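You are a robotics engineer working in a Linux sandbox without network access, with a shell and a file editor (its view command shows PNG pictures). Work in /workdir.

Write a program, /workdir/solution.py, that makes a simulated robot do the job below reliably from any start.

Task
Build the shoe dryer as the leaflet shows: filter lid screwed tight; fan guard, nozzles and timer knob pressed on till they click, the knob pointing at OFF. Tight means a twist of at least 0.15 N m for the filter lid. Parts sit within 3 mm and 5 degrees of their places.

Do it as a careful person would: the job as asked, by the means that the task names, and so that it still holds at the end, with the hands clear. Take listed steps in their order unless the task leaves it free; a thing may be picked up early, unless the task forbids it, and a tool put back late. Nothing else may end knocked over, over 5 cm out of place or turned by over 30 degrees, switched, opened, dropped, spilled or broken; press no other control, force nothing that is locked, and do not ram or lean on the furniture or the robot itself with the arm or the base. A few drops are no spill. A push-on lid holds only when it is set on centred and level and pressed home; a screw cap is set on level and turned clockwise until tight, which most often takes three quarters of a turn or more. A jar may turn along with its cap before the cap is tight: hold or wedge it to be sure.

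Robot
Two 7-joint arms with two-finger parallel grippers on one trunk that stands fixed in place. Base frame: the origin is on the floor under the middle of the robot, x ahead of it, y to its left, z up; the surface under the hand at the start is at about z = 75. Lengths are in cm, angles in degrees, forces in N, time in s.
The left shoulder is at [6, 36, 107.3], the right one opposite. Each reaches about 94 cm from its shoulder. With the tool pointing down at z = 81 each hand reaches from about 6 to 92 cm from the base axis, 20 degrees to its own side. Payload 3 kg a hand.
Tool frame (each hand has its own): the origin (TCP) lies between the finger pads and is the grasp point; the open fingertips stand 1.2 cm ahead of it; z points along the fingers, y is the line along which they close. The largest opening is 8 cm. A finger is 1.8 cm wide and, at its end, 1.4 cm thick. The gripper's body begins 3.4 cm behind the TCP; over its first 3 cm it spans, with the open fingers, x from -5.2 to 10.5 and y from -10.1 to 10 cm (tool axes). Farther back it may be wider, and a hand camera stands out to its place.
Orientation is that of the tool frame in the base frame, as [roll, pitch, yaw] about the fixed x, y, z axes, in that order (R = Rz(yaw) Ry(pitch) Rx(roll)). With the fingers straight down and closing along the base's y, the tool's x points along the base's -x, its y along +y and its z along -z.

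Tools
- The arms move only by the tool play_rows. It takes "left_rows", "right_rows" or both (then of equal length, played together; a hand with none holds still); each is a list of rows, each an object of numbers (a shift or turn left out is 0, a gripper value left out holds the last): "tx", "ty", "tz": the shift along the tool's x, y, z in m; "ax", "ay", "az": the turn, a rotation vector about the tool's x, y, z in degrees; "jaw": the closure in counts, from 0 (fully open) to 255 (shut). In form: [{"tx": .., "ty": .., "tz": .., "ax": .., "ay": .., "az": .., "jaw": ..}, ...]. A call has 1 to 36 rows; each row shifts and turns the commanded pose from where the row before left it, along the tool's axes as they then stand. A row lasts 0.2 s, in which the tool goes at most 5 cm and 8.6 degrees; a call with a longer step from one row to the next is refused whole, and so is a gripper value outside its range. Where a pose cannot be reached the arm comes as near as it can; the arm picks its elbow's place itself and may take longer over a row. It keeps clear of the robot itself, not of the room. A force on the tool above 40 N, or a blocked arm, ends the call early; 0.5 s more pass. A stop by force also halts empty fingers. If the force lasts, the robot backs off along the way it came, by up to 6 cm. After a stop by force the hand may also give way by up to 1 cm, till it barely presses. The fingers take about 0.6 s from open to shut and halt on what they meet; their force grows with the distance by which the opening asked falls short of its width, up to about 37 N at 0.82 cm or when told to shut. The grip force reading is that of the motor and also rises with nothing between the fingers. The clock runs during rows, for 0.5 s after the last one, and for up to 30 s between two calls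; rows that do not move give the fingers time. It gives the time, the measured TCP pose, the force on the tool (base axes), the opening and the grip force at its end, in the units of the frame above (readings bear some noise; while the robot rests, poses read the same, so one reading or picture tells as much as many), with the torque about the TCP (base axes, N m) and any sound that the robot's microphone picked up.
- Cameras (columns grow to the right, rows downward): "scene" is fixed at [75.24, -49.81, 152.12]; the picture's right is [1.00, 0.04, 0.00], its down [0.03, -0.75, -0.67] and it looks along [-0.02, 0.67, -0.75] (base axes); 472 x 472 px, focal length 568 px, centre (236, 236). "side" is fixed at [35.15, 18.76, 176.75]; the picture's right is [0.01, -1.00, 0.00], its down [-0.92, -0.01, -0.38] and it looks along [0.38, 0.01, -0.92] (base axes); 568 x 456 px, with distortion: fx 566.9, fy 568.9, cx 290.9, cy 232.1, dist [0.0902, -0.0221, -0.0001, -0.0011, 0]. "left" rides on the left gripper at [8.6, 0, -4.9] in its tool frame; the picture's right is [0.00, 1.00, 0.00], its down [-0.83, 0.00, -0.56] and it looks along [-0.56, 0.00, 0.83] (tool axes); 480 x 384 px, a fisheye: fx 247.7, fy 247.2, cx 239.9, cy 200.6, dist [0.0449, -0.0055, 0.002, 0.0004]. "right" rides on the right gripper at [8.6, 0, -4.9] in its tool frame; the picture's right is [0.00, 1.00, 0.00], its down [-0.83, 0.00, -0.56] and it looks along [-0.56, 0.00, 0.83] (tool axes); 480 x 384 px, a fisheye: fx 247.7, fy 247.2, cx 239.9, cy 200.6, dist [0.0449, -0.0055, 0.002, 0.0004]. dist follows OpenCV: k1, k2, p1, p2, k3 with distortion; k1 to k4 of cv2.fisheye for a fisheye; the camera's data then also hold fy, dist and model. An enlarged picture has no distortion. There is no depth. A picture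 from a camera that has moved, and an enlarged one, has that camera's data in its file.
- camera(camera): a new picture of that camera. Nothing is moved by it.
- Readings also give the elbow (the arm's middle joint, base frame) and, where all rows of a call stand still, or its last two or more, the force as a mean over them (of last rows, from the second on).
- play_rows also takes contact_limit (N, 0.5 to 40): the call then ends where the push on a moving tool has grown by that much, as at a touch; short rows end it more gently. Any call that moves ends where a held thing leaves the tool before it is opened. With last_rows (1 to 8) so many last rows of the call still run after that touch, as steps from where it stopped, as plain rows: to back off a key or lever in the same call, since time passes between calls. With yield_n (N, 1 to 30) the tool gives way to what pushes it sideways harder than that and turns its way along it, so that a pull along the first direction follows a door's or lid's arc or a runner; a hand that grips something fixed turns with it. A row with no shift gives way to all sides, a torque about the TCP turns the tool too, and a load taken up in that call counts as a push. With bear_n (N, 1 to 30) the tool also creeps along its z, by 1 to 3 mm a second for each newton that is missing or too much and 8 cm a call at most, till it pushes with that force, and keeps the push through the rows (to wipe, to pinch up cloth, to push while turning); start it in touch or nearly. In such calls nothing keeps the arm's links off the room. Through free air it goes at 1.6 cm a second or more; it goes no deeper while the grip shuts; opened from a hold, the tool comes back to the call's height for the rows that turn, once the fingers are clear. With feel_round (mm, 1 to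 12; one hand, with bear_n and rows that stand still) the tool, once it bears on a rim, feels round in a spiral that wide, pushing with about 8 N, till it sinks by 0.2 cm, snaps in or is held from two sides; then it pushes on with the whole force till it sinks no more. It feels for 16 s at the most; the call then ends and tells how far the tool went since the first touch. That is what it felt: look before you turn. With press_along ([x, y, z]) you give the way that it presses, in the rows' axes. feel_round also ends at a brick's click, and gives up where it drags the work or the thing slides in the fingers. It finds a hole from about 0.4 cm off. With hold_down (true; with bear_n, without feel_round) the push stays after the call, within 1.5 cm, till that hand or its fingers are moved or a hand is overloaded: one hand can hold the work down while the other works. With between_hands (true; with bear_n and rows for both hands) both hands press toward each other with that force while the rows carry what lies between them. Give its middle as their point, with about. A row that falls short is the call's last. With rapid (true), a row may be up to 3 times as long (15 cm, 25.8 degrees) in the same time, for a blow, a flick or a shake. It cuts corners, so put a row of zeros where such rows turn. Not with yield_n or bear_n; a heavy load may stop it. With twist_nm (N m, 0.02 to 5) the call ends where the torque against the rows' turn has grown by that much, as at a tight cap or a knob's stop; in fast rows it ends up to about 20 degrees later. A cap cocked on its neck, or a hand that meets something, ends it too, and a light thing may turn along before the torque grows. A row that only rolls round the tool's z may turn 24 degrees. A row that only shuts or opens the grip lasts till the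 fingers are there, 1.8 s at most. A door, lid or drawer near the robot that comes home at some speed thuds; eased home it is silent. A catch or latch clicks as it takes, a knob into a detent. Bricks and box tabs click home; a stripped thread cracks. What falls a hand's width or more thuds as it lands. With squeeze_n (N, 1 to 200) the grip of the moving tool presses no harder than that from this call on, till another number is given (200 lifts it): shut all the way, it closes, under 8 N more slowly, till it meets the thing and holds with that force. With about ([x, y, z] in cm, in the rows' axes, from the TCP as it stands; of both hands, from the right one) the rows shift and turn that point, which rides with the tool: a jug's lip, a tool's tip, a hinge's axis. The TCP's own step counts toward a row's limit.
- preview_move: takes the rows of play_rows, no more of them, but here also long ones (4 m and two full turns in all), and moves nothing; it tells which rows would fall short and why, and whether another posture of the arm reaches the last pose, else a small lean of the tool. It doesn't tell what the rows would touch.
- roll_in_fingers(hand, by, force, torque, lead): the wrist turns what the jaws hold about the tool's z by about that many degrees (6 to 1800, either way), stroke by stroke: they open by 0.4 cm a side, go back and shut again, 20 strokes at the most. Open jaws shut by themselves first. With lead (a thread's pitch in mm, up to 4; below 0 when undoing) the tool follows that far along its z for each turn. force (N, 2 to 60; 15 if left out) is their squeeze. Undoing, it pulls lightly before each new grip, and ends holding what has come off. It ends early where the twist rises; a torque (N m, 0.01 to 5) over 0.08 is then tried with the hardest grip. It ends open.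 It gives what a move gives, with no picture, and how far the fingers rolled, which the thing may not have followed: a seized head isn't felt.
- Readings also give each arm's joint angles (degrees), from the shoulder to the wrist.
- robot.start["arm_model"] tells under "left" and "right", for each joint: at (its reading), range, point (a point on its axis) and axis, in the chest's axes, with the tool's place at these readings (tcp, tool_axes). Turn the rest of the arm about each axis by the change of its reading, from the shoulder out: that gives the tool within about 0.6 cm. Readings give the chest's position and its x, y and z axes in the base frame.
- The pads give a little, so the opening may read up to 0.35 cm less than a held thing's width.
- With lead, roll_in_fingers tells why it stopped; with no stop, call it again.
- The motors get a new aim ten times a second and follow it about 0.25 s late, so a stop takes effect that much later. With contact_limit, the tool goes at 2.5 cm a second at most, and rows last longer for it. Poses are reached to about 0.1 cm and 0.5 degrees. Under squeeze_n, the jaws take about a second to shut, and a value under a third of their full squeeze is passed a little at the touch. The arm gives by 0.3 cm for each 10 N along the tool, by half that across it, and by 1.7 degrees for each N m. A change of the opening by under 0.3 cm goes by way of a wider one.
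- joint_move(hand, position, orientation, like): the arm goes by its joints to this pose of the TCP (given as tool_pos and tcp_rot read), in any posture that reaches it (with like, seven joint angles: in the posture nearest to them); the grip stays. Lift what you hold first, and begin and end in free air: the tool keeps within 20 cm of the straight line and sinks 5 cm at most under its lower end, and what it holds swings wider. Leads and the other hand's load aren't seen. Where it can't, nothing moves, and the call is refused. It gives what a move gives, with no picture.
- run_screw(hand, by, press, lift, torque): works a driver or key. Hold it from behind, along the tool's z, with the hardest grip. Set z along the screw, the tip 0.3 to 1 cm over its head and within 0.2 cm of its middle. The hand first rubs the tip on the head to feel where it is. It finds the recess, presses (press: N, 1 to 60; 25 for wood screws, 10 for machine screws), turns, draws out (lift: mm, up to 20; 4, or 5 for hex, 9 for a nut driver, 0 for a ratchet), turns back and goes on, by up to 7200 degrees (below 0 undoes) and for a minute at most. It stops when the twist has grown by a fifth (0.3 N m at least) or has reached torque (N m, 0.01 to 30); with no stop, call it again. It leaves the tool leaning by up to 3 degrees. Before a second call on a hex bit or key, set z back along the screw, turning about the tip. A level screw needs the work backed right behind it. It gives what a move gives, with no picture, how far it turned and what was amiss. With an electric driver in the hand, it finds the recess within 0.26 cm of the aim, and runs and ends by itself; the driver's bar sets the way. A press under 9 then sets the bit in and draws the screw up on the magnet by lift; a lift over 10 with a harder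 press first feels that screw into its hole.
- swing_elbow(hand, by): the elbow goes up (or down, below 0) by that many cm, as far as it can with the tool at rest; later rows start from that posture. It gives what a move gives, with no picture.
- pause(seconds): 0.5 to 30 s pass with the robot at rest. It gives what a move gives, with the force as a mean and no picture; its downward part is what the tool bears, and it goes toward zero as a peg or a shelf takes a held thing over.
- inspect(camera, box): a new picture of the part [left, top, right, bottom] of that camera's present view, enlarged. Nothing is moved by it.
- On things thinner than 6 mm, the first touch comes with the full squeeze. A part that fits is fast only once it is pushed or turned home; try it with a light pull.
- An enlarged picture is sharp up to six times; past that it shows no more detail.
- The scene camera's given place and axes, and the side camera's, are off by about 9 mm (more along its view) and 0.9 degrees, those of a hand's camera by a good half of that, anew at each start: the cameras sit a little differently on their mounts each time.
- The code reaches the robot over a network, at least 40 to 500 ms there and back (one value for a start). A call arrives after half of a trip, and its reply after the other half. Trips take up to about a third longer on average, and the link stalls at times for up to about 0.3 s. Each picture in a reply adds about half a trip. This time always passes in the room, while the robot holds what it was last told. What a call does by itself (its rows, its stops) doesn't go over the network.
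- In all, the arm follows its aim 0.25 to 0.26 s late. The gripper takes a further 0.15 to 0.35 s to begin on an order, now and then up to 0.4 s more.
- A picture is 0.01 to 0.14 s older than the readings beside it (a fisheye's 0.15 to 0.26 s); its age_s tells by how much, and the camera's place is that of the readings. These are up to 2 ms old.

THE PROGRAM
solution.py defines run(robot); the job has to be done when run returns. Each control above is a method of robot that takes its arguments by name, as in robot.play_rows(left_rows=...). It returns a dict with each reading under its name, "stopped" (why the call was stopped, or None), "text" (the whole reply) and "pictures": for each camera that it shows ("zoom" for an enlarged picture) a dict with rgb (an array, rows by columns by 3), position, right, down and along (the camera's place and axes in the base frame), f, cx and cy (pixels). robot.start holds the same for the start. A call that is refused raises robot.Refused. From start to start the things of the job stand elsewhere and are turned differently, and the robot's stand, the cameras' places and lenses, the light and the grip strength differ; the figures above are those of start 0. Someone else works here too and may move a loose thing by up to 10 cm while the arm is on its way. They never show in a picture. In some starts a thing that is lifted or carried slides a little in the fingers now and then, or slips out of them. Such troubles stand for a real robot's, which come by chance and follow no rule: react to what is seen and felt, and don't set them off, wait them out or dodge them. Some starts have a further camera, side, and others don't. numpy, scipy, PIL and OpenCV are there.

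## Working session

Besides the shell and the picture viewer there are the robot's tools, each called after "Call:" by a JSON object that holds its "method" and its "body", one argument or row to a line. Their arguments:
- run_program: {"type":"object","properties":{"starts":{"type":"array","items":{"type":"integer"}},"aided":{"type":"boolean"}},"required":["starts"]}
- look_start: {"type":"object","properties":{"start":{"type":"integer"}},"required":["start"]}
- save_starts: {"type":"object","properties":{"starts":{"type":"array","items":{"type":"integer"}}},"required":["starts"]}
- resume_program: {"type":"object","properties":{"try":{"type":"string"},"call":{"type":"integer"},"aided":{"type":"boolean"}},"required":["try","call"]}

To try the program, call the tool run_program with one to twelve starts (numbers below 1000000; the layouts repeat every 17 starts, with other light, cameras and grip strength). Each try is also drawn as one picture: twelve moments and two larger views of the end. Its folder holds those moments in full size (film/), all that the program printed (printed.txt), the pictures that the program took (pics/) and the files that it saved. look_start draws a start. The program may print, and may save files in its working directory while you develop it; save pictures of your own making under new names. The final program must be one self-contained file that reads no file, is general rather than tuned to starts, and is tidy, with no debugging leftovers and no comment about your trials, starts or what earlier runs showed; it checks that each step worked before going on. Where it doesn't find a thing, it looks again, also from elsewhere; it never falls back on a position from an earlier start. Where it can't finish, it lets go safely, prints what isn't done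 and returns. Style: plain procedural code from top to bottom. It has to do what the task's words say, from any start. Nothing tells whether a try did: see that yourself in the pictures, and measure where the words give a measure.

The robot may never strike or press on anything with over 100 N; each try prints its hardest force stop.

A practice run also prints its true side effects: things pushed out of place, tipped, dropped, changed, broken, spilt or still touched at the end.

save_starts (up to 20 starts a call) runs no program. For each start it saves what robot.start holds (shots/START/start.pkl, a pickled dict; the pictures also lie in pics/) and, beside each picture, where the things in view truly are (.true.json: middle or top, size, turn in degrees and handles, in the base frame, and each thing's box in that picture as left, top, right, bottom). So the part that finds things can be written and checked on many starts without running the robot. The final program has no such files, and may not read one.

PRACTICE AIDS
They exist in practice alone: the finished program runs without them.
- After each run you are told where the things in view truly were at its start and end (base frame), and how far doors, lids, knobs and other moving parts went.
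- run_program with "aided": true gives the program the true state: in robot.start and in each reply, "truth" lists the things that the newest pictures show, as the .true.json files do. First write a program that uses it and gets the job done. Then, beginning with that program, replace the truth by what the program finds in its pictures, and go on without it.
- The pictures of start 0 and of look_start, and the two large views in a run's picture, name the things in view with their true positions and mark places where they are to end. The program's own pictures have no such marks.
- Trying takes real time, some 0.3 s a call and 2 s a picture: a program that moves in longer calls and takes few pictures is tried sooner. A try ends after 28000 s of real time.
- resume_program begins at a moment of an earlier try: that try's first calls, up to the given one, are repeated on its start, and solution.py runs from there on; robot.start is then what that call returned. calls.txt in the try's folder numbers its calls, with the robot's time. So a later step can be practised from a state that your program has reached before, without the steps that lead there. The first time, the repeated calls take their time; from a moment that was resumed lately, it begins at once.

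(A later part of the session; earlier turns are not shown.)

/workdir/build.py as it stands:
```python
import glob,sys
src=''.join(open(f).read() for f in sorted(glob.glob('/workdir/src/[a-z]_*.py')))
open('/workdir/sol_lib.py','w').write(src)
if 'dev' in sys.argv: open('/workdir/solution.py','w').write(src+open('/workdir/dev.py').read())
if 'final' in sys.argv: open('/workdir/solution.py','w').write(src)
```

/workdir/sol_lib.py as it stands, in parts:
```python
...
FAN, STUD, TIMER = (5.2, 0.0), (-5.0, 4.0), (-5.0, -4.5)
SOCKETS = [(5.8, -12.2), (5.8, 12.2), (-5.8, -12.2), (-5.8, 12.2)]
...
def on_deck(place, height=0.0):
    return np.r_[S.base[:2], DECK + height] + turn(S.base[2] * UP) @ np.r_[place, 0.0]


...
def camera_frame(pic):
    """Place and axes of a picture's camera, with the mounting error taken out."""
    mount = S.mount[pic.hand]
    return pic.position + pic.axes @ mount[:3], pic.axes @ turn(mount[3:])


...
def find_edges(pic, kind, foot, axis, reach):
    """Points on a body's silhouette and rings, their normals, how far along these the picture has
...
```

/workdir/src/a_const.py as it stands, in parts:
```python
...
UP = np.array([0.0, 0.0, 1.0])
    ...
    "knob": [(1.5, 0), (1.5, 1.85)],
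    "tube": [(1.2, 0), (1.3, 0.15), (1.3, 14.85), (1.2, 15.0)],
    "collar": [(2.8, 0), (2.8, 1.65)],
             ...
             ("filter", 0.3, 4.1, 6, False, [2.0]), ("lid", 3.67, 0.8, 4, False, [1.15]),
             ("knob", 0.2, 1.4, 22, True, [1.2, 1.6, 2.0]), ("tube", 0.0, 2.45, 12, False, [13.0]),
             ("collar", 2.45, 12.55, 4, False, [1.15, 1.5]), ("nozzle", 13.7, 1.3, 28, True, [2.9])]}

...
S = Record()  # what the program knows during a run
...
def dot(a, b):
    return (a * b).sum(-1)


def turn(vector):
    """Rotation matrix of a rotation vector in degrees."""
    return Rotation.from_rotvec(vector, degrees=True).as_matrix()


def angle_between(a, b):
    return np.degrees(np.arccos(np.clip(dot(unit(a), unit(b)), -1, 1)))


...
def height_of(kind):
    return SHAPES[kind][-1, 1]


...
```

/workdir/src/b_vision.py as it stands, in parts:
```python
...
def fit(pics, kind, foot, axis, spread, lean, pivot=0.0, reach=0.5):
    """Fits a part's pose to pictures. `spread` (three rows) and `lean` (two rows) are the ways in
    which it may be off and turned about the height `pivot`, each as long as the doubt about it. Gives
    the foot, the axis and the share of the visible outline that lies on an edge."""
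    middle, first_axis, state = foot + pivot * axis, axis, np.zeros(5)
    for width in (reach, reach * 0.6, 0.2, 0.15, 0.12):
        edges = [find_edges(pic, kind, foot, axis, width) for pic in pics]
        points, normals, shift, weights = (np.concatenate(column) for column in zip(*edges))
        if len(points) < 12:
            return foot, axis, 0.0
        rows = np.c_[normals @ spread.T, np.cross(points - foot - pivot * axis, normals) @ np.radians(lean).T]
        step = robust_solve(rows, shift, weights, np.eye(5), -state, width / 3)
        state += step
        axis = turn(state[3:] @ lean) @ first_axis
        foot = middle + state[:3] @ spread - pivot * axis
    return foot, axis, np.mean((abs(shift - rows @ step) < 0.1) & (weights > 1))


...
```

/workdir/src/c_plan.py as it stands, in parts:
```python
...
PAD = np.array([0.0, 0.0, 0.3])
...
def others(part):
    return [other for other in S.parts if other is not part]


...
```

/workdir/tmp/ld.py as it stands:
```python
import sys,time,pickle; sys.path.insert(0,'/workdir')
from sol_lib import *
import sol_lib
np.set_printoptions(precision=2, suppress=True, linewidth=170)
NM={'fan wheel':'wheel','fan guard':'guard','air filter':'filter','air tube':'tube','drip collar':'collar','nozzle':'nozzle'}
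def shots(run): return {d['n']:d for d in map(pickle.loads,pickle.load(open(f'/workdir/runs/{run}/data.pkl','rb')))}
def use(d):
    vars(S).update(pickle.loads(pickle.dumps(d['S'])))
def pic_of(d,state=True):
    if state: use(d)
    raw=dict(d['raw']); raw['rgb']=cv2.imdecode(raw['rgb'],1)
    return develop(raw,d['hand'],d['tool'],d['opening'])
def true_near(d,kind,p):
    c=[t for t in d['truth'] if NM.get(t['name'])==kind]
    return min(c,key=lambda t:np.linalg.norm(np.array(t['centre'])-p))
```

```bash
cd /workdir && cp -r src tmp/src_v1 && python3 - <<'EOF'
import re
def sub(f,a,b,n=1):
    s=open(f).read(); assert a in s,(f,a[:60]); open(f,'w').write(s.replace(a,b,n))
A,B,C,D='src/a_const.py','src/b_vision.py','src/c_plan.py','src/d_move.py'
sub(A,'[(1.2, 0), (1.3, 0.15), (1.3, 14.85), (1.2, 15.0)]','[(1.18, 0), (1.28, 0.15), (1.28, 14.85), (1.18, 15.0)]')
sub(A,'("knob", 0.2, 1.4, 22','("knob", 0.05, 1.55, 22')
sub(A,'("nozzle", 13.7, 1.3, 28','("nozzle", 13.6, 1.4, 28')
# fit gives a record
sub(B,'''    the foot, the axis and the share of the visible outline that lies on an edge."""''','''    the foot, the axis, the share of the visible outline that lies on an edge, and as its support the
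    number of points on an edge less that of the others."""''')
sub(B,"            return foot, axis, 0.0\n","            return Record(foot=foot, axis=axis, share=0.0, support=0)\n")
sub(B,"    return foot, axis, np.mean((abs(shift - rows @ step) < 0.1) & (weights > 1))","    on_edge = (abs(shift - rows @ step) < 0.1) & (weights > 1)\n    return Record(foot=foot, axis=axis, share=on_edge.mean(), support=2 * on_edge.sum() - len(on_edge))")
EOF
python3 build.py && cat > tmp/t22.py <<'EOF'
from ld import *
from dbg import *
def check(pic,kind,foot,axis):
    position,axes=pic.tool
    pivot=dot(position+axes@PAD-foot,axis)
    out=[]
    for slide in np.arange(0,min(height_of(kind),3.4),0.55):
        for pitch in (0,-7,7,-15,15):
            a=turn(pitch*axes[:,1])@axis
            f=fit([pic],kind,foot+pivot*(axis-a)-slide*UP,a,np.array([axes[:,0]*0.1,axes[:,1]*0.02,UP*0.3]),np.array([axes[:,1]*2,axes[:,0]*0.2]),pivot,0.4)
            out.append((slide,pitch,f))
    return out
for run in ('009_start0','009_start3','009_start5'):
    D=shots(run); ns=sorted(D)
    for i,n in enumerate(ns):
        d=D[n]
        if d['S']['held'] is None: continue
        pic=pic_of(d); pos,R=d['tool']; H=S.held; kind=H.part.kind
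        foot,axis=pos+R@H.foot,R@H.axis
        t0=time.time(); out=check(pic,kind,foot,axis); f0=out[0][2]
        s,p,f=max(out,key=lambda o:o[2].support)
        far=[o[2].support for o in out if np.linalg.norm(o[2].foot-f.foot)>0.4 or angle_between(o[2].axis,f.axis)>4]
        print(run[-1],n,kind,'nom',(f0.foot-foot)@R,'%.1f'%angle_between(f0.axis,axis),'%.2f'%f0.share,f0.support,'| best',round(s,1),p,(f.foot-foot)@R,'%.1f'%angle_between(f.axis,axis),f.support,'other',max(far,default=0),'%.1fs'%(time.time()-t0))
EOF
cd tmp && OMP_NUM_THREADS=1 python3 t22.py | sed 's/  */ /g'
```

```text
0 45 wheel nom [-0.07 -0.03 0.03] 0.6 0.78 46 | best 0.6 0 [-0.1 -0.03 0.04] 0.4 47 other 42 0.2s
0 68 guard nom [ 0.03 -0.05 -0.02] 3.0 0.91 132 | best 0.0 7 [ 0.04 -0.05 -0.02] 3.3 138 other 107 0.5s
0 91 filter nom [-0.03 -0.04 -0.03] 0.7 0.97 65 | best 0.6 7 [ 0.08 -0.04 -0.09] 2.7 66 other 54 0.4s
0 112 lid nom [ 0. -0.02 -0.01] 0.3 0.96 52 | best 0.0 7 [ 0.11 -0.02 -0.08] 1.8 57 other 53 0.2s
0 140 tube nom [ 0.22 -0.03 0.05] 0.7 0.98 182 | best 0.0 -15 [ 0.22 -0.03 -0.02] 0.4 185 other 120 1.0s
0 157 tube nom [ 0.35 0.01 -0.22] 1.7 0.96 148 | best 0.0 15 [ 0.37 0.01 -0.24] 2.2 156 other 127 0.9s
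0 177 knob nom [-0.14 -0.01 0.04] 1.3 0.97 35 | best 0.0 -15 [-0.59 0.01 -0.07] 15.1 47 other 46 0.2s
0 197 knob nom [-0.14 -0.02 0.12] 0.8 1.00 33 | best 0.0 0 [-0.14 -0.02 0.12] 0.8 33 other 31 0.2s
0 220 tube nom [ 0.6 -0.08 -0.13] 2.2 0.85 113 | best 0.0 -15 [-0.05 -0.13 -0.01] 1.7 139 other 135 0.9s
0 244 tube nom [ 0.39 -0.11 -0.06] 1.9 0.88 145 | best 0.0 -15 [ 0.2 -0.1 -0.05] 1.0 147 other 115 0.8s
0 270 tube nom [ 0.35 -0.12 0. ] 1.6 0.92 162 | best 0.6 7 [ 0.39 -0.12 0.01] 1.8 167 other 79 0.8s
0 290 tube nom [ 0.53 0.04 -0.04] 2.0 0.94 173 | best 0.0 0 [ 0.53 0.04 -0.04] 2.0 173 other 110 0.7s
0 311 collar nom [ 0.02 -0.07 -0.04] 0.1 0.93 206 | best 0.0 -15 [-0.01 -0.07 -0.03] 0.6 210 other 35 0.2s
3 45 wheel nom [-0.07 0.01 0.06] 0.2 0.72 36 | best 0.0 0 [-0.07 0.01 0.06] 0.2 36 other 35 0.2s
3 65 guard nom [ 0.18 -0.01 0.09] 0.6 0.44 -20 | best 0.6 15 [0.07 0.01 0.66] 1.3 121 other 93 0.4s
3 87 filter nom [-0.07 0.03 -0.01] 0.6 0.99 73 | best 0.0 7 [ 0.01 0.02 -0.06] 2.4 74 other 73 0.3s
3 112 lid nom [ 0.03 0.02 -0.01] 0.4 1.00 57 | best 0.0 0 [ 0.03 0.02 -0.01] 0.4 57 other 43 0.1s
3 137 knob nom [-0.09 -0. -0.22] 1.1 0.83 24 | best 0.0 7 [ 0.12 -0. -0.34] 4.8 28 other 20 0.2s
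3 162 tube nom [ 0.41 0.07 -0.08] 1.7 0.90 155 | best 0.0 -15 [ 0.08 0.05 -0.05] 0.2 159 other 153 0.9s
3 185 tube nom [ 0.6 0.05 -0.1 ] 2.2 0.89 126 | best 0.0 -7 [ 0.33 0.04 -0.05] 0.6 130 other 118 1.0s
3 212 tube nom [ 0.48 0.02 -0.29] 1.8 0.91 117 | best 2.8 -7 [0.66 0.02 2.62] 0.9 191 other 124 1.0s
5 46 wheel nom [-0.12 0. 0.03] 0.4 0.72 37 | best 0.6 7 [-0.02 0. 0.01] 2.8 40 other 37 0.2s
5 69 guard nom [ 0.01 -0.01 -0.01] 0.2 0.97 148 | best 0.0 -7 [ 0. -0.01 -0.01] 0.1 150 other 107 0.4s
5 90 filter nom [-0.04 0. -0.05] 0.8 0.99 70 | best 0.0 15 [ 0.16 0. -0.16] 4.8 75 other 70 0.3s
5 111 lid nom [-0. -0.01 -0.05] 0.7 0.98 56 | best 0.0 7 [ 0.09 -0.01 -0.11] 1.7 58 other 52 0.1s
5 162 knob nom [-0.08 0. 0.03] 1.5 0.92 31 | best 0.6 7 [ 0.05 0. -0.03] 5.0 36 other 34 0.1s
5 185 tube nom [ 0.38 0.05 -0.13] 1.2 0.92 138 | best 0.0 15 [ 0.48 0.05 -0.18] 2.2 143 other 139 0.7s
5 209 tube nom [-0.29 -0.07 0.03] 1.4 0.94 140 | best 0.0 0 [-0.29 -0.07 0.03] 1.4 140 other 120 0.7s
5 234 tube nom [ 0.38 -0.04 -0.11] 1.7 0.97 153 | best 0.0 -7 [ 0.35 -0.04 -0.1 ] 1.4 154 other 115 0.8s
5 258 tube nom [ 0.32 -0.02 -0.16] 1.2 0.96 151 | best 1.1 0 [ 0.32 -0.02 -0.16] 1.3 153 other 127 0.7s
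5 281 collar nom [-0.05 0.01 0.01] 0.1 1.00 72 | best 0.0 7 [-0.02 0.01 -0.01] 0.3 73 other 34 0.2s
5 302 collar nom [-0.09 0.01 -0.02] 0.3 0.93 62 | best 0.0 -7 [-0.13 0.01 0.01] 0.1 67 other 17 0.3s
5 324 collar nom [-0.01 -0. -0.04] 0.1 0.89 186 | best 0.0 0 [-0.01 -0. -0.04] 0.1 186 other 58 0.4s
5 344 collar nom [-0.02 0.01 -0.09] 0.3 0.94 208 | best 0.0 7 [-0.01 0.01 -0.09] 0.1 209 other 75 0.4s
5 363 nozzle nom [ 0.03 0.01 -0.02] 0.4 0.85 44 | best 0.6 7 [0.12 0.01 0. ] 4.5 48 other 45 0.5s
```

```bash
cd /workdir && cat > tmp/t23.py <<'EOF'
from ld import *
import sol_lib as L
def marks():
    out=[]
    bare={FAN:'well',STUD:'disc',**{p:'socket' for p in SOCKETS}}
    for place in [FAN,STUD,TIMER]+SOCKETS:
        ps=[p for p in S.parts if p.place==place and p.kind not in('wheel','collar','nozzle')]
        if ps:
            p=max(ps,key=lambda p:p.foot[2]); out.append((p.kind,p.foot))
        elif place in bare: out.append((bare[place],on_deck(place)))
    return out
def share(pic,sh):
    ok=[]
    for kind,foot in marks():
        if kind=='socket' and angle_between(camera_frame(pic)[0]-foot,UP)>62: continue
        X,N,s,w=find_edges(pic,kind,foot+sh,UP,0.3)
        ok.append((abs(s)<0.1)&(w>1))
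    ok=np.concatenate(ok); return ok.mean() if len(ok) else 0,len(ok)
for run in ('009_start0','009_start5'):
    D=shots(run); ns=sorted(D)
    for i,n in enumerate(ns):
        d=D[n]
        if d['S']['held'] is None: continue
        pic=pic_of(d); kind=S.held.part.kind
        s0,n0=share(pic,0)
        print(run[-1],n,kind,'%.2f'%s0,n0,[ '%.2f'%max(share(pic,r*turn(a*UP)[0])[0] for a in range(0,360,45)) for r in (0.15,0.3,0.6,1.5,4)])
EOF
cd tmp && OMP_NUM_THREADS=1 python3 t23.py | sed "s/  */ /g;s/'//g"
```

```text
0 45 wheel 0.99 189 [0.82, 0.41, 0.33, 0.20, 0.13]
0 68 guard 0.78 286 [0.78, 0.35, 0.29, 0.17, 0.15]
0 91 filter 0.54 373 [0.47, 0.20, 0.18, 0.15, 0.13]
0 112 lid 0.48 401 [0.39, 0.25, 0.16, 0.15, 0.17]
0 140 tube 0.94 36 [1.00, 0.46, 0.34, 0.24, 0.24]
0 157 tube 0.00 0 [0.00, 0.00, 0.00, 0.00, 0.00]
0 177 knob 0.00 0 [0.00, 0.00, 0.00, 0.00, 0.00]
0 197 knob 0.81 330 [0.64, 0.38, 0.30, 0.27, 0.17]
0 220 tube 0.71 258 [0.63, 0.33, 0.28, 0.29, 0.14]
0 244 tube 0.43 471 [0.56, 0.38, 0.24, 0.21, 0.12]
0 270 tube 0.52 621 [0.45, 0.24, 0.21, 0.18, 0.14]
0 290 tube 0.42 816 [0.42, 0.31, 0.26, 0.14, 0.10]
0 311 collar 0.36 998 [0.40, 0.31, 0.19, 0.16, 0.10]
5 46 wheel 0.95 220 [0.72, 0.32, 0.32, 0.20, 0.15]
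5 69 guard 0.82 205 [0.72, 0.31, 0.25, 0.13, 0.17]
5 90 filter 0.50 403 [0.40, 0.20, 0.14, 0.14, 0.15]
5 111 lid 0.46 422 [0.43, 0.25, 0.18, 0.15, 0.11]
5 162 knob 0.65 251 [0.64, 0.40, 0.34, 0.22, 0.28]
5 185 tube 0.70 240 [0.72, 0.36, 0.32, 0.38, 0.16]
5 209 tube 0.72 255 [0.53, 0.39, 0.31, 0.34, 0.13]
5 234 tube 0.48 803 [0.46, 0.30, 0.18, 0.11, 0.08]
5 258 tube 0.39 931 [0.41, 0.34, 0.23, 0.13, 0.07]
5 281 collar 0.73 365 [0.70, 0.45, 0.24, 0.20, 0.15]
5 302 collar 0.58 820 [0.54, 0.38, 0.23, 0.22, 0.12]
5 324 collar 0.32 757 [0.36, 0.27, 0.19, 0.14, 0.08]
5 344 collar 0.38 996 [0.40, 0.27, 0.17, 0.17, 0.10]
5 363 nozzle 0.65 476 [0.59, 0.34, 0.26, 0.23, 0.11]
```

```bash
cd /workdir && python3 - <<'EOF'
s=open('tmp/t23.py').read()
s=s.replace("ok=np.concatenate(ok); return ok.mean() if len(ok) else 0,len(ok)","return max([o.sum()/(len(o)+4) for o in ok],default=0),sum(map(len,ok))")
s=s.replace("abs(s)<0.1","abs(s)<0.12")
open('tmp/t23.py','w').write(s)
EOF
cd tmp && OMP_NUM_THREADS=1 python3 t23.py | sed "s/  */ /g;s/'//g"
```

```text
0 45 wheel 0.95 189 [0.91, 0.69, 0.47, 0.38, 0.33]
0 68 guard 0.91 286 [0.91, 0.74, 0.57, 0.38, 0.63]
0 91 filter 0.91 373 [0.91, 0.53, 0.47, 0.45, 0.38]
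0 112 lid 0.91 401 [0.91, 0.51, 0.44, 0.42, 0.43]
0 140 tube 0.90 36 [0.91, 0.51, 0.36, 0.24, 0.27]
0 157 tube 0.00 0 [0.00, 0.00, 0.00, 0.00, 0.00]
0 177 knob 0.00 0 [0.00, 0.00, 0.00, 0.00, 0.00]
0 197 knob 0.92 330 [0.89, 0.56, 0.45, 0.42, 0.53]
0 220 tube 0.74 258 [0.81, 0.71, 0.40, 0.64, 0.27]
0 244 tube 0.59 471 [0.86, 0.67, 0.37, 0.42, 0.21]
0 270 tube 0.77 621 [0.94, 0.62, 0.44, 0.44, 0.31]
0 290 tube 0.80 816 [0.77, 0.94, 0.64, 0.49, 0.21]
0 311 collar 0.72 998 [0.89, 0.64, 0.59, 0.43, 0.25]
5 46 wheel 0.95 220 [0.91, 0.51, 0.45, 0.38, 0.45]
5 69 guard 0.91 205 [0.91, 0.55, 0.49, 0.28, 0.43]
5 90 filter 0.91 403 [0.91, 0.58, 0.40, 0.36, 0.47]
5 111 lid 0.91 422 [0.91, 0.64, 0.53, 0.43, 0.51]
5 162 knob 0.91 251 [0.91, 0.78, 0.59, 0.43, 0.44]
5 185 tube 0.77 240 [0.81, 0.45, 0.36, 0.46, 0.24]
5 209 tube 0.73 255 [0.71, 0.70, 0.55, 0.38, 0.33]
5 234 tube 0.91 803 [0.92, 0.82, 0.40, 0.33, 0.33]
5 258 tube 0.72 931 [0.81, 0.90, 0.68, 0.33, 0.29]
5 281 collar 0.76 365 [0.76, 0.53, 0.40, 0.39, 0.21]
5 302 collar 0.92 820 [0.86, 0.91, 0.45, 0.39, 0.35]
5 324 collar 0.80 757 [0.85, 0.57, 0.61, 0.61, 0.38]
5 344 collar 0.77 996 [0.93, 0.58, 0.51, 0.36, 0.28]
5 363 nozzle 0.75 476 [0.78, 0.56, 0.38, 0.47, 0.23]
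```

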